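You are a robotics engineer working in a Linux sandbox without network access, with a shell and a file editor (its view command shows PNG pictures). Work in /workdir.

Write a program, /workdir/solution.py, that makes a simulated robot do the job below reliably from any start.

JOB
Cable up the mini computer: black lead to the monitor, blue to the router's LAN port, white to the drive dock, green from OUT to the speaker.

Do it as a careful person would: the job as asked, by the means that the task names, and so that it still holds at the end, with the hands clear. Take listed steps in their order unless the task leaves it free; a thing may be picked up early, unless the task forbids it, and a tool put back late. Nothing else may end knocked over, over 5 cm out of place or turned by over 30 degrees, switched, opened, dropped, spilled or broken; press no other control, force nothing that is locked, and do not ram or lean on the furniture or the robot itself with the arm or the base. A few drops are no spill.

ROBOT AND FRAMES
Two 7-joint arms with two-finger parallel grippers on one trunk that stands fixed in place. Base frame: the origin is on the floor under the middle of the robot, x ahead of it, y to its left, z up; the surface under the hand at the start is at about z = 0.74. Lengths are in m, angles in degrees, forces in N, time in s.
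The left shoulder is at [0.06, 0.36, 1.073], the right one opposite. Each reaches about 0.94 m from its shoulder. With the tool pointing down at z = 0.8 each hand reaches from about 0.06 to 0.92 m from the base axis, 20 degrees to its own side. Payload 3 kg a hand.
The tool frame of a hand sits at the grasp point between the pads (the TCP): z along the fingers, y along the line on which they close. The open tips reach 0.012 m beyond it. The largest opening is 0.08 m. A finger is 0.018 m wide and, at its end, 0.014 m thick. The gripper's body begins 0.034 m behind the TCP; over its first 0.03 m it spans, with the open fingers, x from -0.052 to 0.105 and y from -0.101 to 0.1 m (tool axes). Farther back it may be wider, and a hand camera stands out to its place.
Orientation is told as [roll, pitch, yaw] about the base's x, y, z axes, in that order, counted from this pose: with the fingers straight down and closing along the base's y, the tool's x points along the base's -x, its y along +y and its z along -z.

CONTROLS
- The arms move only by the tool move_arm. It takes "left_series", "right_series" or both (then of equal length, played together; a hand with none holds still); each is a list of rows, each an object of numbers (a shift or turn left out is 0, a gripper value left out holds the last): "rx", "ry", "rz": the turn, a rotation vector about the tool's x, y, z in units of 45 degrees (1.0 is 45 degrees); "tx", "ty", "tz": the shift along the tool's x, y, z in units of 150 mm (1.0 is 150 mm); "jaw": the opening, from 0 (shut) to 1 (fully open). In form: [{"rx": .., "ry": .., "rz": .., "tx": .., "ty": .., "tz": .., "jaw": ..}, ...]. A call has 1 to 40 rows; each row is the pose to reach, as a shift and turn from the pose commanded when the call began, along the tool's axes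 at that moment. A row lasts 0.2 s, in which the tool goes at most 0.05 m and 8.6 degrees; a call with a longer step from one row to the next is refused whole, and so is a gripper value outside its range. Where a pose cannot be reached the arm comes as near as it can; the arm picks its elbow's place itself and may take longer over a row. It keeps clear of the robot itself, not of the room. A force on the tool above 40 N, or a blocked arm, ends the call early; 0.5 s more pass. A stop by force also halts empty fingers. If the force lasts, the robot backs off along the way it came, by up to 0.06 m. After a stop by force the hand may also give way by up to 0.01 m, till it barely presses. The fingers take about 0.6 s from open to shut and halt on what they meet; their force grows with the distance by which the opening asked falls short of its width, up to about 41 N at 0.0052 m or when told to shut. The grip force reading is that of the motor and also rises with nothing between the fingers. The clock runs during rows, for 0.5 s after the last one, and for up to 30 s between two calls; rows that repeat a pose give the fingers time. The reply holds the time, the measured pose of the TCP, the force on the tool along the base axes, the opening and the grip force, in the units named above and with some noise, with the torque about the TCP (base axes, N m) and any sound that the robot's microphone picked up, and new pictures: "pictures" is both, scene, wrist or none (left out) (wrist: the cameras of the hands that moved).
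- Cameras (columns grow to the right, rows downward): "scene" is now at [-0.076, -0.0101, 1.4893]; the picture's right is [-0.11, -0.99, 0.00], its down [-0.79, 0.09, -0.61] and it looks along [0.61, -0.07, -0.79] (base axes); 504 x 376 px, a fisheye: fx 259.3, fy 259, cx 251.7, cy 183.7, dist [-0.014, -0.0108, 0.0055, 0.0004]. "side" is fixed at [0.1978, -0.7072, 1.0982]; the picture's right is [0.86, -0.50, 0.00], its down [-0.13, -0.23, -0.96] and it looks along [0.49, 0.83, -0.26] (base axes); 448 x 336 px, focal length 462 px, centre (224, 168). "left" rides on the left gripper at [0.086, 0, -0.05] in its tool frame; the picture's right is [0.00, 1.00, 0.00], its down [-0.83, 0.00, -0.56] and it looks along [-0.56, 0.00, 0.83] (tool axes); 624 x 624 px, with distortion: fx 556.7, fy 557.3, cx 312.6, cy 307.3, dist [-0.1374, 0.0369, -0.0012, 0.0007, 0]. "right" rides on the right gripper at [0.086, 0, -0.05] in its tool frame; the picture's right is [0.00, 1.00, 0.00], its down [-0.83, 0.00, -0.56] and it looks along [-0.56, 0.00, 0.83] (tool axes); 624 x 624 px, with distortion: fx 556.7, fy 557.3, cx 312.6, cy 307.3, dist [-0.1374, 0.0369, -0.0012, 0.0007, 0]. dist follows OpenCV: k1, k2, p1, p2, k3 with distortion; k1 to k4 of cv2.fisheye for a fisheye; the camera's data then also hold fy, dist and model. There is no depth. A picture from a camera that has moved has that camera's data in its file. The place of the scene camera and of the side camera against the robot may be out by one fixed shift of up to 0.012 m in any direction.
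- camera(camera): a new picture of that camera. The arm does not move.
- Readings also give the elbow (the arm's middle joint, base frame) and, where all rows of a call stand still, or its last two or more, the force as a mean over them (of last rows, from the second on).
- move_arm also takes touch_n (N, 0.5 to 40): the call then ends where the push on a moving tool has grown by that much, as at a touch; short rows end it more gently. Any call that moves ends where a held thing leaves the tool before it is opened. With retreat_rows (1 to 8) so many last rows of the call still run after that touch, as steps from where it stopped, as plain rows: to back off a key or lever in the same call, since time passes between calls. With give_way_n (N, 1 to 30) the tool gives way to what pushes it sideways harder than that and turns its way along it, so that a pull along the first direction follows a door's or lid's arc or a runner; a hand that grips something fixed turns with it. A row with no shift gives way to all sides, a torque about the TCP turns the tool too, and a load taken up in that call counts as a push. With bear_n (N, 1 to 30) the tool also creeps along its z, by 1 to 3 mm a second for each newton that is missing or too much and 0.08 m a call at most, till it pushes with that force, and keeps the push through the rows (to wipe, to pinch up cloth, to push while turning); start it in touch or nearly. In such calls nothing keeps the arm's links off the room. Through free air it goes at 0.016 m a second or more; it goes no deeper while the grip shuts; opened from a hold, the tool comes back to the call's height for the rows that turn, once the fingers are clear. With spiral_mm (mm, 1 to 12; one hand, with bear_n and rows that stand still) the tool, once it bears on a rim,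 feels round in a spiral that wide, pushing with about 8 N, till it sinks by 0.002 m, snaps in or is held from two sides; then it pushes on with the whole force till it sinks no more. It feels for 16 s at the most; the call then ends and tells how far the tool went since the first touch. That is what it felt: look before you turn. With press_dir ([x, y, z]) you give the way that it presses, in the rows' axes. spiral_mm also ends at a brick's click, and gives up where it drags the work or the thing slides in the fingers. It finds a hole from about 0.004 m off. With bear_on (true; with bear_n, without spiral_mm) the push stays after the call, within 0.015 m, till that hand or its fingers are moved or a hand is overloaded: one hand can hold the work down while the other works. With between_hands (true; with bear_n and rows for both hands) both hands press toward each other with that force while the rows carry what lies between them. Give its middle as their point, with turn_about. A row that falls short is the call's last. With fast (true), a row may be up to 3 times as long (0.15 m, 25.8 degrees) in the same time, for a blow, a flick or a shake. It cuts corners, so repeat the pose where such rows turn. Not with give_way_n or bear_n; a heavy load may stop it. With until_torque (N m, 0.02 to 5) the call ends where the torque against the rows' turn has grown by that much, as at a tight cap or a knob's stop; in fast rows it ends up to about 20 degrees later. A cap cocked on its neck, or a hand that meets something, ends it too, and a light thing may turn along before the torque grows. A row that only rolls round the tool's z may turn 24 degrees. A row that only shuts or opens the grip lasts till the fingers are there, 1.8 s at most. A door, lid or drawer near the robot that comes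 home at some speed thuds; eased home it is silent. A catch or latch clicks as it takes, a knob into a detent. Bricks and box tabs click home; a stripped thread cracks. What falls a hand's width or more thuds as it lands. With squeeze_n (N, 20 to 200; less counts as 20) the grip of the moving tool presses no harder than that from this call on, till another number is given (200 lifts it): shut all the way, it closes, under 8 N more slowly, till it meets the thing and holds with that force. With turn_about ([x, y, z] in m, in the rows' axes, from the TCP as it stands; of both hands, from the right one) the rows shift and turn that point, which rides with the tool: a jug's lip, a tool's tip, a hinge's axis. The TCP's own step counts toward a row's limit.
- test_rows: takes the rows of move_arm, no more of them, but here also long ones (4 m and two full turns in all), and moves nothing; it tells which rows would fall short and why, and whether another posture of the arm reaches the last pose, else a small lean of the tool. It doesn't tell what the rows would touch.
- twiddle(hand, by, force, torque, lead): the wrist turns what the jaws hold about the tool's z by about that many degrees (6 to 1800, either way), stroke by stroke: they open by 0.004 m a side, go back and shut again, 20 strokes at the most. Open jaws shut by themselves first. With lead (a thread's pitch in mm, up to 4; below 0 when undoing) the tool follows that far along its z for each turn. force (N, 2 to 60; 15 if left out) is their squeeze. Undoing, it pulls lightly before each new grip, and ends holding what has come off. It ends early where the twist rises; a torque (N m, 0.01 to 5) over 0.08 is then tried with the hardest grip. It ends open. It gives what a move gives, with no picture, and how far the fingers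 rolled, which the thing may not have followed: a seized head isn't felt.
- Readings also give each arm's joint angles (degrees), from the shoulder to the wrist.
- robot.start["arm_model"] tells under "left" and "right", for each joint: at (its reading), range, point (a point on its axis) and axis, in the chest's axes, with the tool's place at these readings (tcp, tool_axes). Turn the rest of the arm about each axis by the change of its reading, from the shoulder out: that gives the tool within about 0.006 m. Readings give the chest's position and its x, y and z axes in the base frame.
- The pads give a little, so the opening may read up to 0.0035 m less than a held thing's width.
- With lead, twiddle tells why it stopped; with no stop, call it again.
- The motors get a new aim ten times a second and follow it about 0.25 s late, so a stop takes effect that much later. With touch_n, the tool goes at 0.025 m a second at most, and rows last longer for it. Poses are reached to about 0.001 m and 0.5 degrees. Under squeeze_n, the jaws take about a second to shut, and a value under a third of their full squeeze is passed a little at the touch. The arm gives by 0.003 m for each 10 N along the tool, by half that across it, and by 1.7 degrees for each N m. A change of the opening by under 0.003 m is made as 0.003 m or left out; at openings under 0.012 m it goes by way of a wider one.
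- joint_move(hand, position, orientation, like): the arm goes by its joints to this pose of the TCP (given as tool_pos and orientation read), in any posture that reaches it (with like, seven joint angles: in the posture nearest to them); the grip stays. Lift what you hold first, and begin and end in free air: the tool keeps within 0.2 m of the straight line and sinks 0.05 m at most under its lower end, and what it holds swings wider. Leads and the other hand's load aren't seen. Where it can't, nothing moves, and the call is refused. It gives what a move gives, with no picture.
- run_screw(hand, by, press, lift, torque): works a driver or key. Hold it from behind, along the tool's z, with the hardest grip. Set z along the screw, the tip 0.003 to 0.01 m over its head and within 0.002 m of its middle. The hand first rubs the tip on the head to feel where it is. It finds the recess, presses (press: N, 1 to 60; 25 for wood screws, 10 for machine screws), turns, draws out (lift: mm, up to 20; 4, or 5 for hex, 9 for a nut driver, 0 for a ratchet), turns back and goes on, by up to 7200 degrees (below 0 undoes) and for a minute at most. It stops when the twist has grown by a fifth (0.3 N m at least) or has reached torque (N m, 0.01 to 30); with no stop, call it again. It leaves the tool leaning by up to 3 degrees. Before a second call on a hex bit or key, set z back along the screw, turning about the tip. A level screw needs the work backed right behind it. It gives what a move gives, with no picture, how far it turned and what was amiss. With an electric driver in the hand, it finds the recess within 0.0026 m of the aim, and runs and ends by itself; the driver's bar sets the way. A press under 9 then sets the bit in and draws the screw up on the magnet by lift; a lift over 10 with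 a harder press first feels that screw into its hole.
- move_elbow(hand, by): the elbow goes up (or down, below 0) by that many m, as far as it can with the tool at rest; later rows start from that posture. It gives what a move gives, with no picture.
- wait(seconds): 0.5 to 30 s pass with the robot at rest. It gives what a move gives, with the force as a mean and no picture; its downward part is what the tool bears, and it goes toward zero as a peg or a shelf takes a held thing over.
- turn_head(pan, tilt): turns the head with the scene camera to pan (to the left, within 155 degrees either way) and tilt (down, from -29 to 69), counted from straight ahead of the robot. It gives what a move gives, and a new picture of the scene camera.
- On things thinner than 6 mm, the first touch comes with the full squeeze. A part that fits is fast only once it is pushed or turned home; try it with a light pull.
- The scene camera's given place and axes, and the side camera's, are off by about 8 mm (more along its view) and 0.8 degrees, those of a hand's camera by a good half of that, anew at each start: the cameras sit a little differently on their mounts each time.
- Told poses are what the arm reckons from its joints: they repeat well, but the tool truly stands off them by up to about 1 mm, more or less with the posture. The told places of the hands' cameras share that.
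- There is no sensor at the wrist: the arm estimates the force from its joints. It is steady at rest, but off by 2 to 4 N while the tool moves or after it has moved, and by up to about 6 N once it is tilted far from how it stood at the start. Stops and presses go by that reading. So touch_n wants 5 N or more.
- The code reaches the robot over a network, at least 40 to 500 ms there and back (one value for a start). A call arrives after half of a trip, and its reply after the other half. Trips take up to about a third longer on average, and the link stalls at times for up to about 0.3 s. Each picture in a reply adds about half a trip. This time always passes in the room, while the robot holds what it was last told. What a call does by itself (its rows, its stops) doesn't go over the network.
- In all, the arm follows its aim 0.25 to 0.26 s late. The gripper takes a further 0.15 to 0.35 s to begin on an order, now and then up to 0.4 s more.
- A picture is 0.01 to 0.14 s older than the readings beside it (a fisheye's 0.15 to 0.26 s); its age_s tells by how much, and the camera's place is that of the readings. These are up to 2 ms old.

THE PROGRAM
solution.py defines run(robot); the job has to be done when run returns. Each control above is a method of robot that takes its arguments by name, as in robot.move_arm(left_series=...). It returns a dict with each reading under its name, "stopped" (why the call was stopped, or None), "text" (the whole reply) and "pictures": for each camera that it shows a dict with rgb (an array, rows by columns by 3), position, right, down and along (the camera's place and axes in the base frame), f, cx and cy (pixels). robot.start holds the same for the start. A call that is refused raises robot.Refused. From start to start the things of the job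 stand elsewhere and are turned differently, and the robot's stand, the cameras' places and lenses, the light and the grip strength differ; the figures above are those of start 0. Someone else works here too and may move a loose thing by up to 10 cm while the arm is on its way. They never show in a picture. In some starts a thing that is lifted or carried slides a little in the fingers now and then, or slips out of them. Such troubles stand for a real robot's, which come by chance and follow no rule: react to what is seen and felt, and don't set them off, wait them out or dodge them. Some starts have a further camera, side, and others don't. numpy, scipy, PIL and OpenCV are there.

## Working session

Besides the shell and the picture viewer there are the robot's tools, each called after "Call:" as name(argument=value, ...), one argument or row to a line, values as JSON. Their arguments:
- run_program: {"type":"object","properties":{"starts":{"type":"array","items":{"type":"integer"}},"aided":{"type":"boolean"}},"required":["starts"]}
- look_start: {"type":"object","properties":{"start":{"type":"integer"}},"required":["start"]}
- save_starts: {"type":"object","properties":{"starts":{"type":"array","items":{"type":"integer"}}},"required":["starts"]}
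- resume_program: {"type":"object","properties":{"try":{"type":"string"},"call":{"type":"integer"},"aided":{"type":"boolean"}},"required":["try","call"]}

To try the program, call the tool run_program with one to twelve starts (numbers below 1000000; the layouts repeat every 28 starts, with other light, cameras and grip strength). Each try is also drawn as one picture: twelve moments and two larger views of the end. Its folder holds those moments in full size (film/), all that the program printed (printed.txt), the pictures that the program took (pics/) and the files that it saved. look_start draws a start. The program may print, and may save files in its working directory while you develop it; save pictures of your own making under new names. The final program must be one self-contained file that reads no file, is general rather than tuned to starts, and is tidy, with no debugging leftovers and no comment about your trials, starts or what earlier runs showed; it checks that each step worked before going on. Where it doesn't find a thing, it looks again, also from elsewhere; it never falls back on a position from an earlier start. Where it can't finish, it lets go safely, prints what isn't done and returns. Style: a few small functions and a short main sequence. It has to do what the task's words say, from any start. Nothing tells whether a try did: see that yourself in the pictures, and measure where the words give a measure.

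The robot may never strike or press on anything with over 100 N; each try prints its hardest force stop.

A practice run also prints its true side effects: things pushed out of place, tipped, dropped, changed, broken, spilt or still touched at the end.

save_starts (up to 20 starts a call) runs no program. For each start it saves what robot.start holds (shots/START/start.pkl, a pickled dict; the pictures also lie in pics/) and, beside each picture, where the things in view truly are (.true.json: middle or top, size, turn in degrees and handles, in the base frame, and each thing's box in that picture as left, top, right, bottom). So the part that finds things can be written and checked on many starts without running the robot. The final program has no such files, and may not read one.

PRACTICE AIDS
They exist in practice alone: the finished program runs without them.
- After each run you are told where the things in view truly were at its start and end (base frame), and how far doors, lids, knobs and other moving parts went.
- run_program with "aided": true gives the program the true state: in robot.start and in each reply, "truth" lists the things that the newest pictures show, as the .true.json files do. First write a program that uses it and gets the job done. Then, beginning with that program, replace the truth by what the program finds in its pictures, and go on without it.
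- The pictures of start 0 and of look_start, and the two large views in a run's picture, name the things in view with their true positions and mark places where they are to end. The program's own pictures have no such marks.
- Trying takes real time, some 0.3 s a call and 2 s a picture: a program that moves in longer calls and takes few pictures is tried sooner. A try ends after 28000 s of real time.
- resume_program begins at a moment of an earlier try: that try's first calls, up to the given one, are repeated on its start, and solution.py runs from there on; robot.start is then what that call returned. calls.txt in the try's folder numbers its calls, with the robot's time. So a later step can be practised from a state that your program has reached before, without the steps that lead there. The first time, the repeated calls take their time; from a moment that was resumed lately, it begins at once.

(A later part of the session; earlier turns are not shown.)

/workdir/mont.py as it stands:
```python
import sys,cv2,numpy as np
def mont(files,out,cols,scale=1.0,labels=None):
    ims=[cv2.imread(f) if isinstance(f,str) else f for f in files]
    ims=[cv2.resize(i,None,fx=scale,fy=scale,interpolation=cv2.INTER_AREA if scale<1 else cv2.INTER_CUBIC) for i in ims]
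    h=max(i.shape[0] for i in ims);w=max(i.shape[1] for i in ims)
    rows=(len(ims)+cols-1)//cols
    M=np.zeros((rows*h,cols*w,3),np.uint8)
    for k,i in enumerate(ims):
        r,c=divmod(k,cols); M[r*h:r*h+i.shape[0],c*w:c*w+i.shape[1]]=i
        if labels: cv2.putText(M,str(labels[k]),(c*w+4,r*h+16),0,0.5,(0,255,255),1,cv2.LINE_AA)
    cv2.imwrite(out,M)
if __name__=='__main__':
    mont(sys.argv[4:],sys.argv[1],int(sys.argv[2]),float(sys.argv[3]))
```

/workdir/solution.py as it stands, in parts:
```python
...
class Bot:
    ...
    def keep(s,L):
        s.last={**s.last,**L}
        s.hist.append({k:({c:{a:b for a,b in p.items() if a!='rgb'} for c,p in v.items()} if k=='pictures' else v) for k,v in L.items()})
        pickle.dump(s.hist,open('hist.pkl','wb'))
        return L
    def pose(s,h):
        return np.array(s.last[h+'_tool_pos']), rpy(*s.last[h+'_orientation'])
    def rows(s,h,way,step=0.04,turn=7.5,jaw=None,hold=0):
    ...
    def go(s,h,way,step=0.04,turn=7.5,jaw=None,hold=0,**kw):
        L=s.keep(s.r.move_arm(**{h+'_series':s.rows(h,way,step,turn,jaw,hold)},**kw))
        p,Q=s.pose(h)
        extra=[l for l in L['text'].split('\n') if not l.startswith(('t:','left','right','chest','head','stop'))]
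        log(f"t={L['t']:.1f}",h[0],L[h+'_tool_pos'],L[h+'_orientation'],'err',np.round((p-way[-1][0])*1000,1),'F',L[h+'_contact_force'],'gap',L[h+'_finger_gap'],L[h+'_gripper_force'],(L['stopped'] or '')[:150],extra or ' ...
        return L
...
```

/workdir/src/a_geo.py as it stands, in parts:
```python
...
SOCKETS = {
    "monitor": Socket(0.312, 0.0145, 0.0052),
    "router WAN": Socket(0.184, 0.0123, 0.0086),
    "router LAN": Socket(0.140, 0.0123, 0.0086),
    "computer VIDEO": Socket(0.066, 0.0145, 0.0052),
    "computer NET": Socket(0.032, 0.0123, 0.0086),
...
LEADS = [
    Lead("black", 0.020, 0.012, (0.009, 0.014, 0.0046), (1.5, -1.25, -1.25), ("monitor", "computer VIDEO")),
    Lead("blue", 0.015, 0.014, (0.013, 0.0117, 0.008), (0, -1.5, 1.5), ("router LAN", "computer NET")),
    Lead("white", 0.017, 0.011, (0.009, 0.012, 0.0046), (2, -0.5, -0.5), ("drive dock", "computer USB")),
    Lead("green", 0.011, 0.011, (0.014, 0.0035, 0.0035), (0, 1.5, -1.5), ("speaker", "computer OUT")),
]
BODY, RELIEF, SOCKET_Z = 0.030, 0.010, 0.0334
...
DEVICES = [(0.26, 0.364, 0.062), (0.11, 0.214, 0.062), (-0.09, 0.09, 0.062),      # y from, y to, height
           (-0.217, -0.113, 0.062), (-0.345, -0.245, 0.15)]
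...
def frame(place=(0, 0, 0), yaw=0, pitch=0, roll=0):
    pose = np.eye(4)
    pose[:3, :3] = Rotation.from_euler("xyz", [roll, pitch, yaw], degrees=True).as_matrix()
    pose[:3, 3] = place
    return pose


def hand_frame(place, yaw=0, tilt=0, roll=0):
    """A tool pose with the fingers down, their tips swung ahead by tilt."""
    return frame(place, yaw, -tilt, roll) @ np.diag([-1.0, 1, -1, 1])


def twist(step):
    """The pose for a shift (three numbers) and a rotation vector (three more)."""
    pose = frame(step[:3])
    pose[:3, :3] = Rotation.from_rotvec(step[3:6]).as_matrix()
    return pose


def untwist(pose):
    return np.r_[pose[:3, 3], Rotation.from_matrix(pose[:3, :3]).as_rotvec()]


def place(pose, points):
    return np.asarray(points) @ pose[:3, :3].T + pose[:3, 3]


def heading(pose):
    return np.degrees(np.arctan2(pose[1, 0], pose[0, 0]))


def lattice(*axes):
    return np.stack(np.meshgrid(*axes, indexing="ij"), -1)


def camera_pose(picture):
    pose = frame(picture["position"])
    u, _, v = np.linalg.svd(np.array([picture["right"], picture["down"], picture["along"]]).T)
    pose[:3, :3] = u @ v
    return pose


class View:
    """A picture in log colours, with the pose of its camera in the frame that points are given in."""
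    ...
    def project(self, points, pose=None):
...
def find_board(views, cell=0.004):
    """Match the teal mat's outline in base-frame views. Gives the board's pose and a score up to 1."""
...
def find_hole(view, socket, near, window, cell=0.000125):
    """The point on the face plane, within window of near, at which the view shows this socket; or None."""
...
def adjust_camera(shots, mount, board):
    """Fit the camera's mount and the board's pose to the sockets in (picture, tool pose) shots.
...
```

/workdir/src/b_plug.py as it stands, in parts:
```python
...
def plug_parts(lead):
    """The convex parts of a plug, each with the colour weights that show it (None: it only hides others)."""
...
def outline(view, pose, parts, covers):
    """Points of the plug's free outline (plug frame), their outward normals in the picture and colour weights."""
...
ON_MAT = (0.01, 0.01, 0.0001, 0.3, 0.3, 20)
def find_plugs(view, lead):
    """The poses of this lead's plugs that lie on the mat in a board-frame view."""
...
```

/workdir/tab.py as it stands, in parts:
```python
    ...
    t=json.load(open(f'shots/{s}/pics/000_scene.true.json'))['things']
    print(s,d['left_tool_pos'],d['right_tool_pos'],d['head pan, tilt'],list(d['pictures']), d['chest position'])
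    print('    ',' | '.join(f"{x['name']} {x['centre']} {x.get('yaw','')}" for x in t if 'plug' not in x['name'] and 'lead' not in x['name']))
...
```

```bash
cd /workdir && cat > src/c_arm.py <<'EOF'


# ---------------------------------------------------------------- the arms
class Trouble(Exception):
    """A step did not work out."""


class Arm:
    """One arm with its camera. Its poses are given in the board frame."""

    def __init__(self, robot, side, board):
        self.robot, self.side, self.board = robot, side, board
        self.sign = 1 if side == "left" else -1
        self.reading = robot.start
        self.shoulder = np.add(robot.start["chest position"], (0.06, 0.36 * self.sign, 0))
        self.mount = inv(self.base_pose()) @ camera_pose(robot.start["pictures"][side])

    def read(self, name):
        return np.array(self.reading[f"{self.side}_{name}"])

    def base_pose(self):
        roll, pitch, yaw = self.read("orientation")
        return hand_frame(self.read("tool_pos"), yaw, -pitch, roll)

    def pose(self):
        return inv(self.board) @ self.base_pose()

    def rows(self, poses, step):
        start = here = self.pose()
        rows = []
        for pose in poses:
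            change = untwist(inv(here) @ pose)
            count = int(max(norm(change[:3]) / step, np.degrees(norm(change[3:])) / 7)) + 1
            for k in range(1, count + 1):
                row = untwist(inv(start) @ here @ twist(change * k / count)) / np.repeat([0.15, np.pi / 4], 3)
                rows.append(dict(zip(("tx", "ty", "tz", "rx", "ry", "rz"), row.tolist())))
            here = pose
        return rows

    def send(self, rows, **options):
        self.reading = self.robot.move_arm(**{self.side + "_series": rows}, **options)
        return self.reading

    def move(self, *poses, step=0.035, jaw=None, **options):
        """Go through the poses. Raises Trouble if the tool is stopped or does not get there."""
        rows = self.rows(poses, step)
        if len(rows) > 39:
            middle = poses[:-1] or [self.pose() @ twist(untwist(inv(self.pose()) @ poses[0]) / 2)]
            self.move(*middle, step=step, jaw=jaw)
            return self.move(poses[-1], step=step, **options)
        reply = self.send([row if jaw is None else {**row, "jaw": jaw / 0.08} for row in rows + rows[-1:]], **options)
        miss = untwist(inv(self.pose()) @ poses[-1])
        if "touch_n" not in options and (reply["stopped"] or norm(miss[:3]) > 0.008 or norm(miss[3:]) > 0.06):
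            raise Trouble(f"the {self.side} arm did not get there: {reply['stopped'] or 'out of reach'}")
        return reply

    def shifted(self, x=0, y=0, z=0):
        return frame((x, y, z)) @ self.pose()

    def grip(self, opening):
        self.send([{"jaw": opening / 0.08}] * 3)

    def travel(self, pose, **options):
        """Go there over the top of everything on the board."""
        here = self.pose()
        if norm(untwist(inv(here) @ pose) / np.repeat([0.12, 0.5], 3)) < 1 and clear_of_devices(here, pose):
            return self.move(pose, **options)
        up, over = here.copy(), pose.copy()
        up[2, 3], over[2, 3] = max(here[2, 3], CRUISE), max(pose[2, 3], CRUISE)
        for waypoint in (up, over):
            waypoint[0, 3] = min(waypoint[0, 3], -0.07)
        halfway = frame((up[:3, 3] + over[:3, 3]) / 2, (hand_yaw(up) + hand_yaw(over)) / 2) @ hand_frame((0, 0, 0))
        turning = abs(hand_yaw(up) - hand_yaw(over)) > 120
        return self.move(up, *[halfway] * turning, over, pose, **options)

    def snap(self):
        return self.robot.camera(camera=self.side)["pictures"][self.side]

    def look(self):
        return View(self.snap(), self.pose() @ self.mount)

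    def aimed(self, target, distance, yaw=0, tilt=0, roll=0):
        """The tool pose from which the camera looks straight at the target."""
        pose = hand_frame((0, 0, 0), yaw, tilt, roll)
        return frame(target - place(pose @ self.mount, (0, 0, distance))) @ pose

    def strain(self, pose):
        """How hard a pose is to reach; above 1 it is beyond the arm's length or the turn of its wrist."""
        pose = self.board @ pose
        wrist = place(pose, (0, 0, -0.207)) - self.shoulder
        along = wrist @ pose[:3, 2]
        turn = (hand_yaw(pose) - np.degrees(np.arctan2(wrist[1], wrist[0]))) * self.sign
        return max(np.hypot(along, np.sqrt(wrist @ wrist - along ** 2) - 0.088) / 0.7, turn / 108, turn / -195)

    def park(self):
        rest = inv(self.board) @ hand_frame(self.shoulder + (0.42, 0.03 - 0.05 * (self.sign + 1) * 0.5 - 0.06 * (self.sign < 0), 0.03))
        if norm(self.pose() - rest) > 0.03:
            self.travel(rest)


CRUISE = 0.15


def hand_yaw(pose):
    return np.degrees(np.arctan2(-pose[0, 1], pose[1, 1]))


def calibrate(arm):
    """Find the board from above, then fit the camera's mount to the sockets as seen from several sides."""
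    for attempt in range(3):
        arm.travel(arm.aimed((-0.1, (0.24 - 0.06 * attempt) * arm.sign, 0), 0.5, tilt=-10), jaw=0.08)
        view = View(arm.snap(), arm.base_pose() @ arm.mount)
        board, score = find_board([view])
        if score > 0.3:
            arm.board = board
        shots = []
        for distance, yaw, tilt, roll in ((0.28, 0, 33, 0), (0.17, 0, 28, 0), (0.25, 35, 20, 0), (0.27, 0, 15, 20),
                                          (0.25, -35, 20, 0), (0.3, 0, 0, 0)):
            target = (0, 0.07 * arm.sign if distance > 0.2 else 0.02 * arm.sign, SOCKET_Z + 0.008)
            arm.move(arm.aimed(target, distance, yaw, tilt, roll * arm.sign))
            shots.append((arm.snap(), arm.base_pose()))
        mount, board, agreeing = adjust_camera(shots, arm.mount, arm.board)
        if agreeing >= 20:
            arm.mount, arm.board = mount, board
            return
    raise Trouble(f"the {arm.side} camera did not find the sockets")


# ---------------------------------------------------------------- choosing a grip
Grasp = namedtuple("Grasp", "pose opening")
ACROSS = np.linspace(-1, 1, 5)
HAND = np.concatenate([part.reshape(-1, 3) for part in (
    lattice(0.021 * ACROSS, np.linspace(-0.088, 0.088, 23), [-0.034]),         # the gripper's body
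    lattice(0.021 * ACROSS, [-0.101, 0.101], [-0.045, -0.07]),
    lattice([-0.052, -0.04, -0.029], 0.018 * ACROSS, [-0.045, -0.082]),        # the box in front of it
    lattice([0.095], 0.021 * ACROSS, [-0.049]), lattice([0.11], 0.021 * ACROSS, [-0.069]))])   # the camera


def box(pose, low, high):
    """A thing that stands on the mat: its frame, and its lowest and highest corner in that frame."""
    return inv(pose), np.array([*low, -1]), np.array(high)


def plug_box(pose, lead):
    return box(pose, (-BODY - RELIEF / 2, -lead.width / 2), (lead.nose[0], lead.width / 2, lead.height / 2))


FURNITURE = [box(np.eye(4), (0, low), (0.1, high, top)) for low, high, top in DEVICES] + \
    [box(np.eye(4), (-0.007, -0.35), (0, 0.37, 0.008)), box(np.eye(4), (0.06, -0.35), (0.1, 0.37, 0.2))]


def finger_points(opening):
    return np.concatenate([lattice(0.009 * ACROSS, side * (opening / 2 + np.array([0, 0.007, 0.014])),
                                   [0.012, 0.004, -0.005]).reshape(-1, 3) for side in (-1, 1)])


def clearance(points, things):
    gaps = []
    for into, low, high in things:
        local = place(into, points)
        gaps.append(np.maximum(low - local, local - high).max(1).min())
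    return min(gaps, default=1)


def clear_of_devices(start, end):
    change = untwist(inv(start) @ end)
    points = np.r_[HAND, finger_points(0.08)]
    return all(clearance(place(start @ twist(change * k), points), FURNITURE) > 0.015 for k in np.linspace(0, 1, 6))


def grasp_on(plug, lead, back, tilt, roll, play, tip_gap=0.0015):
    """The grip `back` behind the plug's front, as deep as the mat allows, with jaws `play` wider than it."""
    opening = lead.width + play + 0.012 * abs(np.sin(np.radians(roll))) / 2
    level = frame(plug[:3, 3], heading(plug))
    pose = level @ frame((-back, 0, 0.002), roll=roll) @ hand_frame((0, 0, 0), tilt=tilt)
    lowest = place(pose, finger_points(opening))[:, 2].min()
    return Grasp(pose @ frame((0, 0, (tip_gap - lowest) / pose[2, 2])), opening)


def choose_grasp(plug, lead, others, backs, tilt, rolls):
    """The grip with the most room round the hand and the least roll; None if there is no room for one."""
    best, least = None, np.inf
    for back, roll, play in lattice(backs, rolls, [0.003, 0.005, 0.008]).reshape(-1, 3):
        grasp = grasp_on(plug, lead, back, tilt, roll, play)
        fingers = place(grasp.pose, finger_points(grasp.opening))
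        hand_room = clearance(np.r_[place(grasp.pose, HAND), fingers], FURNITURE + others)
        body_room = clearance(place(grasp.pose, HAND), FURNITURE)
        cost = (abs(roll) * 0.25 + abs(back - backs[0]) * 300 - min(play / 2, 0.003) * 500
                - min(hand_room, 0.003) * 1000 - min(body_room, 0.004) * 1000)
        if hand_room > -0.001 and body_room > 0.002 and cost < least:
            best, least = grasp, cost
    return best


# ---------------------------------------------------------------- handling a plug
IN_HAND = (0.002, 0.0005, 0.002, 1, 5, 1)


def survey(arm, target, distance, yaw=0, tilt=-10, **options):
    """Look at a spot on the mat; gives the view and the (lead, pose) of every loose plug in it."""
    arm.travel(arm.aimed(target, distance, yaw, tilt), **options)
    view = arm.look()
    return view, [(lead, pose) for lead in LEADS for pose in find_plugs(view, lead)]


def pick(arm, lead, grasp):
    """Come down on the plug, shut the jaws on it and lift it."""
    above = frame((0, 0, 0.016)) @ grasp.pose
    arm.move(frame((0, 0, 0.05)) @ grasp.pose, above, jaw=grasp.opening, step=0.02)
    arm.move(frame((0, 0, 0.012)) @ grasp.pose)
    arm.move(grasp.pose, step=0.004, touch_n=7)
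    if arm.pose()[2, 3] > grasp.pose[2, 3] + 0.0025:
        raise Trouble("the fingers came down on something")
    arm.grip(0)
    check_grip(arm, lead)
    arm.move(arm.shifted(z=0.02), step=0.01)


def check_grip(arm, lead):
    if not -0.0025 < arm.read("finger_gap") - lead.width < 0.0005:
        raise Trouble(f"the {lead.name} plug is not between the fingers")


def carry(arm, lead, held, *plug_poses):
    """Move the held plug (held: its pose in the tool frame) through these poses."""
    arm.move(*[pose @ inv(held) for pose in plug_poses], step=0.022)
    check_grip(arm, lead)


def see_in_hand(arm, lead, held):
    """Measure how the plug sits in the fingers, against the mat."""
    here = arm.pose() @ held
    arm.move(frame(here[:3, 3] * (1, 1, 0) + (0, 0, 0.03), heading(here), 25) @ inv(held), step=0.022)
    view = View(arm.snap(), arm.mount)
    half = arm.read("finger_gap") / 2
    pads = [lattice([-0.009, 0.009], side * np.array([half, half + 0.02]), [-0.02, 0.012]).reshape(-1, 3) for side in (-1, 1)]
    seen, score = fit_plug(view, lead, held, IN_HAND, (14, 10, 6, 4, 2.5), pads)
    return seen, score


def see_socket(arm, name):
    """Measure where a socket is from its two sides."""
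    socket, rays = SOCKETS[name], []
    nominal = np.array([0, socket.y, SOCKET_Z])
    for side in (1, -1):
        arm.move(hand_frame(nominal + (-0.07, 0.028 * side * arm.sign, 0.042), tilt=28), step=0.022)
        view = arm.look()
        hole = find_hole(view, socket, nominal, 0.006)
        if hole is not None:
            rays.append((view, view.project(hole)))
    if not rays:
        raise Trouble(f"the {name} socket was not seen")
    fit = least_squares(lambda d: np.concatenate([v.project(nominal + d) - at for v, at in rays] + [d[:1] * 500]),
                        np.zeros(3), x_scale=0.001)
    return frame(nominal + fit.x)


def let_go(arm, lead):
    arm.grip(max(lead.width + 0.0035, 0.0155))
    arm.move(arm.shifted(z=0.02), arm.shifted(x=-0.03, z=0.05), step=0.02)
EOF
cat > dev.py <<'EOF'


# ================================================================ development wrapper
import pickle, time, traceback
np.set_printoptions(precision=1,suppress=True,linewidth=200)
LOG=open('log.txt','a')
def log(*a): print(*a,file=LOG,flush=True)
def pz(P): 
    r=Rotation.from_matrix(P[:3,:3]).as_euler('xyz',degrees=True)
    return '(%.1f %.1f %.1f | %.1f %.1f %.1f)'%(*(P[:3,3]*1000),*r)
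def tz(P): return pz(P@np.diag([-1.,1,-1,1]))
def DEBUG(*a): pass
STATE={'n':0,'calls':0,'truth':None}
class Spy:
    def __init__(s,r): s._r=r; s.start=r.start; s.Refused=r.Refused
    def __getattr__(s,k):
        f=getattr(s._r,k)
        def g(**kw):
            STATE['calls']+=1
            L=f(**kw)
            if L.get('truth'): STATE['truth']=L['truth']
            return L
        return g
_send=Arm.send
def send(self,rows,**o):
    L=_send(self,rows,**o)
    extra=[l for l in L['text'].split('\n') if not l.startswith(('t:','left','right','chest','head','stop'))]
    F=self.board[:3,:3].T@self.read('contact_force')
    log(f"   #{STATE['calls']} t={L['t']:.1f}",self.side[0],len(rows),tz(self.pose()),'F',F,'gap %.1f'%(self.read('finger_gap')*1000),{k:v for k,v in o.items() if k!='press_dir'} or '',(L['stopped'] or '')[:200],extra or '')
    return L
Arm.send=send
def draw(view,lead,pose,covers=(),S=2,half=110,name='fit'):
    c=view.project(place(pose,[-0.015,0,0])).astype(int)
    pts,n,h=outline(view,pose,plug_parts(lead),list(covers))
    M=np.array([[S,0,-S*(c[0]-half)],[0,S,-S*(c[1]-half)]],float)
    im=cv2.warpAffine(np.ascontiguousarray(view.picture['rgb'][...,::-1]),M,(2*half*S,2*half*S),flags=cv2.INTER_CUBIC)
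    for p in view.project(place(pose,pts)): cv2.circle(im,tuple(np.round((p-c+half)*S).astype(int)),1,(0,0,255),-1)
    cv2.imwrite(f"{name}_{STATE['calls']:03d}.png",im)
_fit=fit_plug
def fit_plug(view,lead,guess,slack,reaches,covers=()):
    r=_fit(view,lead,guess,slack,reaches,covers)
    if slack is not ON_MAT:
        log('  fit',lead.name,'change',pz(inv(guess)@r[0]),'score %.2f'%r[1])
        draw(view,lead,r[0],covers,name='hand' if len(covers) else 'seat')
        pickle.dump((view.picture,view.pose,lead.name,guess,covers),open(f"fit_{STATE['calls']:03d}.pkl",'wb'))
    return r
def wrap(name,show=None):
    if name not in globals(): return
    f=globals()[name]
    def g(*a,**k):
        if not show: log('>',name,*[x.name if isinstance(x,Lead) else x.side if isinstance(x,Arm) else x for x in a if isinstance(x,(str,Lead,Arm))])
        try: r=f(*a,**k)
        except Trouble as e:
            log('!!',name,e); raise
        if show: log('  =',name,show(r,*a))
        return r
    globals()[name]=g
wrap('find_board',lambda r,*a:(pz(r[0]),round(float(r[1]),2)))
wrap('adjust_camera',lambda r,sh,m,b:(pz(inv(m)@r[0]),pz(inv(b)@r[1]),pz(r[1]),r[2]))
wrap('see_socket',lambda r,*a:(a[1],pz(r)))
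wrap('survey',lambda r,*a:[(l.name,*np.round(place(p,(-0.015,0,0))[:2]*1000,1).tolist(),round(float(heading(p)),1)) for l,p in r[1]])
for n in ('calibrate','pick','see_in_hand','insert','let_go','lay_down','connect','fetch','relocate'): wrap(n)
EOF
cat > x1.py <<'EOF'
def run(robot):
    robot=Spy(robot)
    board,sc=find_board([View(p,camera_pose(p)) for c,p in robot.start['pictures'].items() if c!='side'])
    L,R=Arm(robot,'left',board),Arm(robot,'right',board)
    for arm,other,jobs in ((L,R,((1,'router LAN',(-0.1345,0.087)),)),(R,L,((2,'drive dock',(-0.1345,-0.085)),(3,'speaker',(-0.1,-0.085))))):
        other.park(); calibrate(arm)
        for li,name,at in jobs:
            lead=LEADS[li]
            view,plugs=survey(arm,(*at,0),0.2,-90*arm.sign,-10)
            plug=min((p for l,p in plugs if l is lead),key=lambda p:norm(place(p,(-0.015,0,0))[:2]-at))
            others=[plug_box(p,l) for l,p in plugs if p is not plug]
            g=choose_grasp(plug,lead,others,[0.018] if li<3 else [0.023],15 if li<3 else 30,np.arange(-6,7))
            log('grasp',tz(g.pose),g.opening)
            pick(arm,lead,g)
            held=inv(g.pose)@plug
            carry(arm,lead,held,frame((-0.11,plug[1,3],0.03),heading(plug)),frame((-0.1,plug[1,3],0.035)))
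            held,score=see_in_hand(arm,lead,held)
            carry(arm,lead,held,frame((-0.085,arm.pose()[1,3],0.048)),frame((-0.085,SOCKETS[name].y,0.048)))
            S=see_socket(arm,name)
            n=lead.nose[0]
            d=(inv(held)[:3,:3].T@[0,0,0])
            for off in ((0,0.0015,0.0),(0,0,0.0015),(0,-0.0007,-0.0007),(0,0,0)):
                for back in (0.02,0.01,0.005,0.002):
                    arm.move(S@frame(np.add(off,(-n-back,0,0)))@inv(held),step=0.01)
                log('plug rel socket',pz(inv(S)@arm.pose()@held))
                arm.move(S@frame(np.add(off,(0.006,0,0)))@inv(held),step=0.002,touch_n=10)
                log('plug rel socket',pz(inv(S)@arm.pose()@held))
                if (inv(S)@arm.pose()@held)[0,3]>-n+0.002: break
            for i in range(14):
                r=arm.move(arm.shifted(x=0.001),touch_n=40)
                log('plug rel socket',pz(inv(S)@arm.pose()@held))
                if (arm.board[:3,:3].T@arm.read('contact_force'))[0]<-27: break
            arm.look()
            for i in range(16):
                arm.move(arm.shifted(x=-0.001))
                if (arm.board[:3,:3].T@arm.read('contact_force'))[0]>5: break
            arm.move(arm.shifted(x=0.002))
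            let_go(arm,lead)
            arm.travel(arm.aimed((-0.02,SOCKETS[name].y,SOCKET_Z),0.2,0,-10))
            fit_plug(arm.look(),lead,S,(0.005,0.001,0.001,1,2,2),(14,8,4,2.5))
EOF
cat src/a_geo.py src/b_plug.py src/c_arm.py dev.py x1.py > solution.py
```

```text
(no output)
```

Call:
run_program(
  starts=[0],
  aided=true,
)

```text
start 0: the program crashed; ended at 0 s after 0 calls; force stops 0; side effects: none; picture: runs/009_start0/film.png
truly, at the start (base frame, m): black lead middle [0.673, 0.22, 0.749]; black plug middle [0.689, 0.075, 0.752], turned 178.0 degrees; black plug middle [0.647, 0.076, 0.752], turned 178.0 degrees; blue lead middle [0.597, 0.222, 0.749]; blue plug middle [0.613, 0.075, 0.753], turned 178.0 degrees; blue plug middle [0.571, 0.077, 0.753], turned 178.0 degrees; white lead middle [0.582, -0.227, 0.748]; white plug middle [0.608, -0.084, 0.751], turned -2.0 degrees; white plug middle [0.566, -0.082, 0.751], turned -2.0 degrees; green lead middle [0.658, -0.23, 0.748]; green plug middle [0.684, -0.084, 0.751], turned -2.0 degrees; green plug middle [0.642, -0.082, 0.751], turned -2.0 degrees; speaker middle [0.786, -0.304, 0.821], turned -92.0 degrees; drive dock middle [0.79, -0.174, 0.807], turned -92.0 degrees; small monitor middle [0.805, 0.303, 0.837], turned -92.0 degrees; door lever middle [0.389, 0.572, 1.021], turned to -0.0 degrees (shut 0.0, open 40.0)
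truly, at the end (base frame, m): black lead middle [0.673, 0.22, 0.749]; black plug middle [0.689, 0.075, 0.752], turned 178.0 degrees; black plug middle [0.647, 0.076, 0.752], turned 178.0 degrees; blue lead middle [0.597, 0.222, 0.749]; blue plug middle [0.613, 0.075, 0.753], turned 178.0 degrees; blue plug middle [0.571, 0.077, 0.753], turned 178.0 degrees; white lead middle [0.582, -0.227, 0.748]; white plug middle [0.608, -0.084, 0.751], turned -2.0 degrees; white plug middle [0.566, -0.082, 0.751], turned -2.0 degrees; green lead middle [0.658, -0.23, 0.748]; green plug middle [0.684, -0.084, 0.751], turned -2.0 degrees; green plug middle [0.642, -0.082, 0.751], turned -2.0 degrees; speaker middle [0.786, -0.304, 0.821], turned -92.0 degrees; drive dock middle [0.79, -0.174, 0.807], turned -92.0 degrees; small monitor middle [0.805, 0.303, 0.837], turned -92.0 degrees; door lever middle [0.389, 0.572, 1.021], turned to -0.0 degrees (shut 0.0, open 40.0)
truly, parts that move: door lever turns from 0 (shut) to 40 (open) degrees: -0 at the start, -0 to -0 on the way, -0 at the end
Traceback (most recent call last):
  File "solution.py", line 649, in run
    other.park(); calibrate(arm)
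    ~~~~~~~~~~^^
  File "solution.py", line 419, in park
    self.travel(rest)
    ~~~~~~~~~~~^^^^^^
  File "solution.py", line 395, in travel
    return self.move(up, *[halfway] * turning, over, pose, **options)
                          ~~~~~~~~~~^~~~~~~~~
TypeError: can't multiply sequence by non-int of type 'numpy.bool'
```

```bash
cd /workdir && sed -i 's/\*\[halfway\] \* turning/*([halfway] if turning else [])/' src/c_arm.py && cat src/a_geo.py src/b_plug.py src/c_arm.py dev.py x1.py > solution.py
```

```text
(no output)
```

Call:
run_program(
  starts=[0],
  aided=true,
)

```text
start 0: the program ran to its end; ended at 222 s after 181 calls; force stops 0; side effects: none; picture: runs/010_start0/film.png
truly, at the start (base frame, m): black lead middle [0.673, 0.22, 0.749]; black plug middle [0.689, 0.075, 0.752], turned 178.0 degrees; black plug middle [0.647, 0.076, 0.752], turned 178.0 degrees; blue lead middle [0.597, 0.222, 0.749]; blue plug middle [0.613, 0.075, 0.753], turned 178.0 degrees; blue plug middle [0.571, 0.077, 0.753], turned 178.0 degrees; white lead middle [0.582, -0.227, 0.748]; white plug middle [0.608, -0.084, 0.751], turned -2.0 degrees; white plug middle [0.566, -0.082, 0.751], turned -2.0 degrees; green lead middle [0.658, -0.23, 0.748]; green plug middle [0.684, -0.084, 0.751], turned -2.0 degrees; green plug middle [0.642, -0.082, 0.751], turned -2.0 degrees; speaker middle [0.786, -0.304, 0.821], turned -92.0 degrees; drive dock middle [0.79, -0.174, 0.807], turned -92.0 degrees; small monitor middle [0.805, 0.303, 0.837], turned -92.0 degrees; door lever middle [0.389, 0.572, 1.021], turned to -0.0 degrees (shut 0.0, open 40.0)
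truly, at the end (base frame, m): black lead middle [0.673, 0.22, 0.749]; black plug middle [0.69, 0.075, 0.752], turned 178.0 degrees; black plug middle [0.648, 0.076, 0.752], turned 178.0 degrees; blue lead middle [0.598, 0.215, 0.753]; blue plug middle [0.742, 0.134, 0.78], turned -93.0 degrees; blue plug middle [0.571, 0.073, 0.753], turned -164.0 degrees; white lead middle [0.578, -0.228, 0.753]; white plug middle [0.731, -0.172, 0.78], turned -91.0 degrees; white plug middle [0.566, -0.079, 0.751], turned -20.0 degrees; green lead middle [0.613, -0.251, 0.754]; green plug middle [0.683, -0.089, 0.751], turned -26.0 degrees; green plug middle [0.729, -0.301, 0.78], turned -93.0 degrees; speaker middle [0.787, -0.304, 0.821], turned -92.0 degrees; drive dock middle [0.792, -0.174, 0.807], turned -92.0 degrees; door lever middle [0.389, 0.572, 1.021], turned to -0.0 degrees (shut 0.0, open 40.0); mini computer middle [0.797, -0.009, 0.777], turned -92.0 degrees
truly, parts that move: door lever turns from 0 (shut) to 40 (open) degrees: -0 at the start, -0 to -0 on the way, -0 at the end
```

```bash
cd /workdir && grep -v "^   #" runs/010_start0/log.txt | grep -v "plug rel" | cut -c1-330; echo; awk '/see_socket/{c++} c==1' runs/010_start0/log.txt | head -75 | cut -c1-170; python3 mont.py v/a.png 3 1 runs/010_start0/hand_*.png runs/010_start0/seat_*.png
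```

```text
  = find_board ('(760.0 16.0 746.0 | 0.0 0.0 -1.5)', 0.72)
> calibrate left
  = find_board ('(744.0 -4.0 746.0 | 0.0 0.0 -1.5)', 0.48)
  = adjust_camera ('(1.0 0.9 0.9 | -0.0 -0.1 -0.3)', '(1.1 -3.6 -0.1 | 0.0 0.0 -0.2)', '(745.0 -7.6 745.9 | 0.0 0.0 -1.7)', 40)
  = survey [('black', -100.7, 86.5, -89.1), ('black', -58.6, 86.4, -88.6), ('blue', -176.3, 87.0, -90.8), ('blue', -134.5, 87.5, -90.2)]
grasp (-134.5 92.2 15.4 | -0.0 -15.0 -90.2) 0.018
> pick left blue
> see_in_hand left blue
  fit blue change (2.1 0.1 -0.8 | -0.9 0.1 0.5) score 0.67
  = see_socket ('router LAN', '(-0.4 139.9 33.7 | 0.0 0.0 0.0)')
> let_go left blue
  fit blue change (0.6 0.8 0.0 | 0.1 0.7 -0.1) score 0.73
> calibrate right
  = find_board ('(736.0 0.0 746.0 | 0.0 0.0 -1.5)', 0.5)
  = adjust_camera ('(-3.9 2.5 4.0 | -0.6 -0.3 0.1)', '(9.6 -7.7 0.6 | 0.0 0.0 -0.3)', '(745.4 -8.0 746.6 | 0.0 0.0 -1.8)', 35)
  = survey [('white', -176.6, -85.4, 90.1), ('white', -134.8, -85.4, 89.9), ('green', -100.7, -85.2, 89.9), ('green', -58.8, -84.9, 89.9)]
grasp (-134.8 -90.6 15.4 | 0.0 -15.0 89.9) 0.022000000000000002
> pick right white
> see_in_hand right white
  fit white change (1.8 -0.2 -0.6 | 0.0 -1.3 -0.1) score 0.89
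  = see_socket ('drive dock', '(-0.4 -165.0 33.6 | 0.0 0.0 0.0)')
> let_go right white
  fit white change (0.5 0.6 0.9 | -0.1 0.0 -0.0) score 0.82
  = survey [('white', -178.6, -81.0, 72.8), ('green', -100.2, -84.7, 90.3), ('green', -58.4, -84.7, 90.0)]
grasp (-101.3 -99.3 18.8 | -6.9 -29.8 93.7) 0.01962717077960592
> pick right green
> see_in_hand right green
  fit green change (-0.9 -0.2 -0.6 | -0.7 0.5 0.4) score 0.93
  = see_socket ('speaker', '(0.7 -294.5 33.2 | 0.0 0.0 0.0)')
> let_go right green
  fit green change (-0.2 1.0 1.1 | -1.1 -0.6 -0.1) score 0.80

  = see_socket ('router LAN', '(-0.4 139.9 33.7 | 0.0 0.0 0.0)')
   #31 t=43.7 l 6 (-55.5 141.3 42.3 | 1.0 -15.1 -0.8) F [-0.   0.5 -1.5] gap 14.0   
   #32 t=44.9 l 3 (-45.6 141.2 43.0 | 1.0 -15.6 -0.8) F [-0.3  0.8 -1.2] gap 14.0   
   #33 t=45.8 l 2 (-40.0 141.6 42.8 | 1.0 -15.1 -0.8) F [-0.6 -0.1 -0.5] gap 14.0   
   #34 t=46.8 l 2 (-37.5 141.6 42.7 | 1.0 -15.1 -0.8) F [-0.4 -0.3 -0.6] gap 14.0   
plug rel socket (-15.2 1.7 -0.2 | 0.0 0.2 -0.0)
   #35 t=49.2 l 12 (-26.3 140.6 42.4 | 1.0 -15.4 -1.0) F [-0.6 -0.8 -1.3] gap 14.0 {'touch_n': 10} stopped in row 9 (left hand): the force on the tool changed by as much 
plug rel socket (-3.9 0.7 -0.3 | 0.0 -0.1 -0.2)
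   #36 t=50.1 l 2 (-26.3 140.7 42.4 | 1.0 -15.4 -1.0) F [-3.1 -1.9 -1. ] gap 14.0 {'touch_n': 40}  
plug rel socket (-4.0 0.8 -0.3 | 0.0 -0.1 -0.2)
   #37 t=51.1 l 2 (-26.2 140.7 42.4 | 1.0 -15.3 -1.1) F [-5.7 -1.8 -0.4] gap 14.0 {'touch_n': 40}  
plug rel socket (-3.9 0.7 -0.4 | 0.0 0.0 -0.3)
   #38 t=52.1 l 2 (-26.2 140.6 42.5 | 1.1 -15.2 -1.0) F [-9.1 -1.1  0.7] gap 14.0 {'touch_n': 40}  
plug rel socket (-3.9 0.7 -0.3 | 0.1 0.1 -0.2)
   #39 t=53.0 l 2 (-25.8 140.6 42.5 | 1.1 -15.2 -1.0) F [-11.   -0.8   1.4] gap 14.0 {'touch_n': 40}  
plug rel socket (-3.5 0.7 -0.3 | 0.1 0.1 -0.2)
   #40 t=54.0 l 2 (-25.1 140.5 42.6 | 1.1 -15.1 -1.0) F [-13.5  -0.5   1.9] gap 14.0 {'touch_n': 40}  
plug rel socket (-2.9 0.6 -0.3 | 0.1 0.2 -0.2)
   #41 t=54.9 l 2 (-24.8 140.5 42.6 | 1.1 -15.1 -1.0) F [-15.1  -0.3   2.3] gap 14.0 {'touch_n': 40}  
plug rel socket (-2.6 0.6 -0.3 | 0.1 0.2 -0.2)
   #42 t=55.9 l 2 (-21.2 140.5 42.7 | 1.1 -15.3 -1.0) F [-7.8 -1.4 -0.6] gap 14.0 {'touch_n': 40}  ['heard: snap']
plug rel socket (1.0 0.5 -0.1 | 0.1 0.0 -0.2)
   #43 t=56.8 l 2 (-21.0 140.5 42.7 | 1.1 -15.2 -1.0) F [-9.5 -1.6 -0.3] gap 14.0 {'touch_n': 40}  
plug rel socket (1.2 0.5 -0.1 | 0.1 0.1 -0.2)
   #44 t=57.8 l 2 (-20.9 140.5 42.8 | 1.1 -15.2 -0.9) F [-13.1  -1.    0.5] gap 14.0 {'touch_n': 40}  
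plug rel socket (1.3 0.6 -0.0 | 0.1 0.1 -0.1)
   #45 t=58.7 l 2 (-20.8 140.5 42.8 | 1.1 -15.1 -0.9) F [-16.2  -0.4   1.4] gap 14.0 {'touch_n': 40}  
plug rel socket (1.4 0.6 -0.1 | 0.1 0.2 -0.1)
   #46 t=59.7 l 2 (-20.8 140.4 42.8 | 1.1 -15.1 -0.9) F [-19.5   0.2   2. ] gap 14.0 {'touch_n': 40}  
plug rel socket (1.4 0.5 -0.1 | 0.1 0.2 -0.1)
   #47 t=60.6 l 2 (-20.7 140.4 42.8 | 1.2 -15.0 -0.9) F [-22.6   0.7   3. ] gap 14.0 {'touch_n': 40}  
plug rel socket (1.5 0.5 -0.1 | 0.2 0.3 -0.1)
   #48 t=61.6 l 2 (-20.5 140.5 42.7 | 1.2 -14.9 -0.9) F [-25.7   1.3   3.8] gap 14.0 {'touch_n': 40}  
plug rel socket (1.7 0.6 -0.2 | 0.2 0.4 -0.1)
   #49 t=62.5 l 2 (-20.4 140.4 42.7 | 1.2 -14.9 -0.9) F [-28.5   1.6   4.6] gap 14.0 {'touch_n': 40}  
plug rel socket (1.8 0.5 -0.2 | 0.2 0.4 -0.1)
   #51 t=63.6 l 2 (-20.3 140.4 42.7 | 1.2 -14.9 -0.9) F [-25.5   1.2   3.7] gap 14.0   
   #52 t=64.6 l 2 (-20.3 140.4 42.7 | 1.2 -15.0 -0.9) F [-22.6   0.7   3. ] gap 14.0   
   #53 t=65.5 l 2 (-20.3 140.4 42.7 | 1.2 -15.0 -0.9) F [-19.6   0.1   2.1] gap 14.0   
   #54 t=66.5 l 2 (-20.3 140.4 42.6 | 1.1 -15.1 -0.9) F [-16.4  -0.4   1.3] gap 14.0   
   #55 t=67.5 l 2 (-20.3 140.4 42.6 | 1.1 -15.2 -0.9) F [-13.4  -0.9   0.6] gap 14.0   
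   #56 t=68.5 l 2 (-20.3 140.5 42.6 | 1.1 -15.2 -0.9) F [-10.2  -1.5  -0.3] gap 14.0   
   #57 t=69.4 l 2 (-20.3 140.5 42.6 | 1.0 -15.3 -0.9) F [-6.9 -2.2 -1.1] gap 14.0   
   #58 t=70.4 l 2 (-20.3 140.5 42.5 | 1.0 -15.3 -1.0) F [-3.5 -2.8 -1.9] gap 14.0   
   #59 t=71.3 l 2 (-20.4 140.6 42.5 | 1.0 -15.4 -1.0) F [-0.7 -3.8 -2.6] gap 14.0   
   #60 t=72.4 l 2 (-21.0 141.0 42.5 | 1.0 -15.5 -1.0) F [ 2.6 -2.2 -2.5] gap 14.0   
   #61 t=73.4 l 2 (-21.5 140.9 42.3 | 1.0 -15.6 -1.0) F [ 5.8 -2.6 -3.3] gap 14.0   
   #62 t=74.3 l 2 (-21.5 140.9 42.4 | 1.0 -15.5 -1.0) F [ 0.5 -1.4 -2. ] gap 14.0   
> let_go left blue
   #63 t=75.9 l 3 (-21.5 140.7 42.4 | 1.0 -15.5 -0.7) F [ 0.2 -0.6 -2. ] gap 18.4   
   #64 t=77.8 l 6 (-50.7 141.2 93.0 | 1.0 -15.5 -0.7) F [ 1.4 -0.5 -1.7] gap 18.4   
   #65 t=80.2 l 9 (-27.7 139.1 151.4 | -0.0 10.1 -0.1) F [-0.   1.1 -1.3] gap 18.4   
  fit blue change (0.6 0.8 0.0 | 0.1 0.7 -0.1) score 0.73
   #67 t=83.8 l 15 (-276.0 338.9 356.7 | 0.1 0.0 1.6) F [ 0.3  0.4 -1. ] gap 18.4   
> calibrate right
   #68 t=86.2 r 9 (-227.3 -240.0 391.2 | -0.0 9.8 -0.1) F [ 0.6  0.1 -0.7] gap 79.9   
  = find_board ('(736.0 0.0 746.0 | 0.0 0.0 -1.5)', 0.5)
   #70 t=89.2 r 10 (-159.2 -70.5 155.5 | 0.2 -32.9 0.3) F [ 0.2 -1.   0.5] gap 79.9   
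   #72 t=90.9 r 5 (-50.7 -20.6 116.5 | -0.0 -27.9 -0.3) F [ 1.3 -2.2 -0.2] gap 79.9   
   #74 t=92.9 r 7 (-85.4 -129.9 171.0 | -0.0 -20.1 35.1) F [-0.1 -1.2  1. ] gap 79.9   
   #76 t=95.2 r 8 (-104.6 -10.4 180.4 | -20.0 -14.7 -0.2) F [ 0.4  0.1 -0.2] gap 79.9   
   #78 t=97.0 r 6 (-85.1 -10.4 170.8 | -0.0 -20.4 -34.9) F [-1.1  0.3 -0.3] gap 79.9   
   #80 t=99.1 r 7 (-81.4 -70.0 239.2 | 0.2 0.0 -0.2) F [ 0.5  1.5 -0.5] gap 79.9   
  = adjust_camera ('(-3.9 2.5 4.0 | -0.6 -0.3 0.1)', '(9.6 -7.7 0.6 | 0.0 0.0 -0.3)', '(745.4 -8.0 746.6 | 0.0 0.0 -1.8)', 35)
   #82 t=103.9 r 16 (-140.2 -96.7 119.4 | 0.2 10.3 90.2) F [ 1.  -0.7 -0.2] gap 79.9   
  = survey [('white', -176.6, -85.4, 90.1), ('white', -134.8, -85.4, 89.9), ('green', -100.7, -85.2, 89.9), ('green', -58.8, -84.9, 89.9)]
grasp (-134.8 -90.6 15.4 | 0.0 -15.0 89.9) 0.022000000000000002
> pick right white
   #84 t=107.6 r 7 (-135.1 -90.7 31.9 | 0.0 -15.2 89.8) F [1.3 0.2 1.2] gap 22.3   
   #85 t=108.6 r 2 (-134.3 -90.4 27.2 | 0.0 -14.7 89.9) F [1.5 0.6 0.8] gap 22.3   
   #86 t=109.9 r 4 (-135.0 -90.7 15.7 | -0.1 -15.2 89.9) F [ 1.  -0.7  0. ] gap 22.3 {'touch_n': 7}  
   #87 t=111.5 r 3 (-135.0 -90.7 15.7 | -0.1 -15.2 89.9) F [ 0.9 -1.   0.3] gap 15.8   
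   #88 t=112.8 r 4 (-134.5 -90.8 35.5 | -0.1 -15.2 89.8) F [ 0.4  0.2 -1.6] gap 15.8   
   #89 t=116.6 r 16 (-120.3 -69.7 45.3 | -0.3 -15.3 0.2) F [ 0.9 -0.8 -0.1] gap 15.8   
> see_in_hand right white
```

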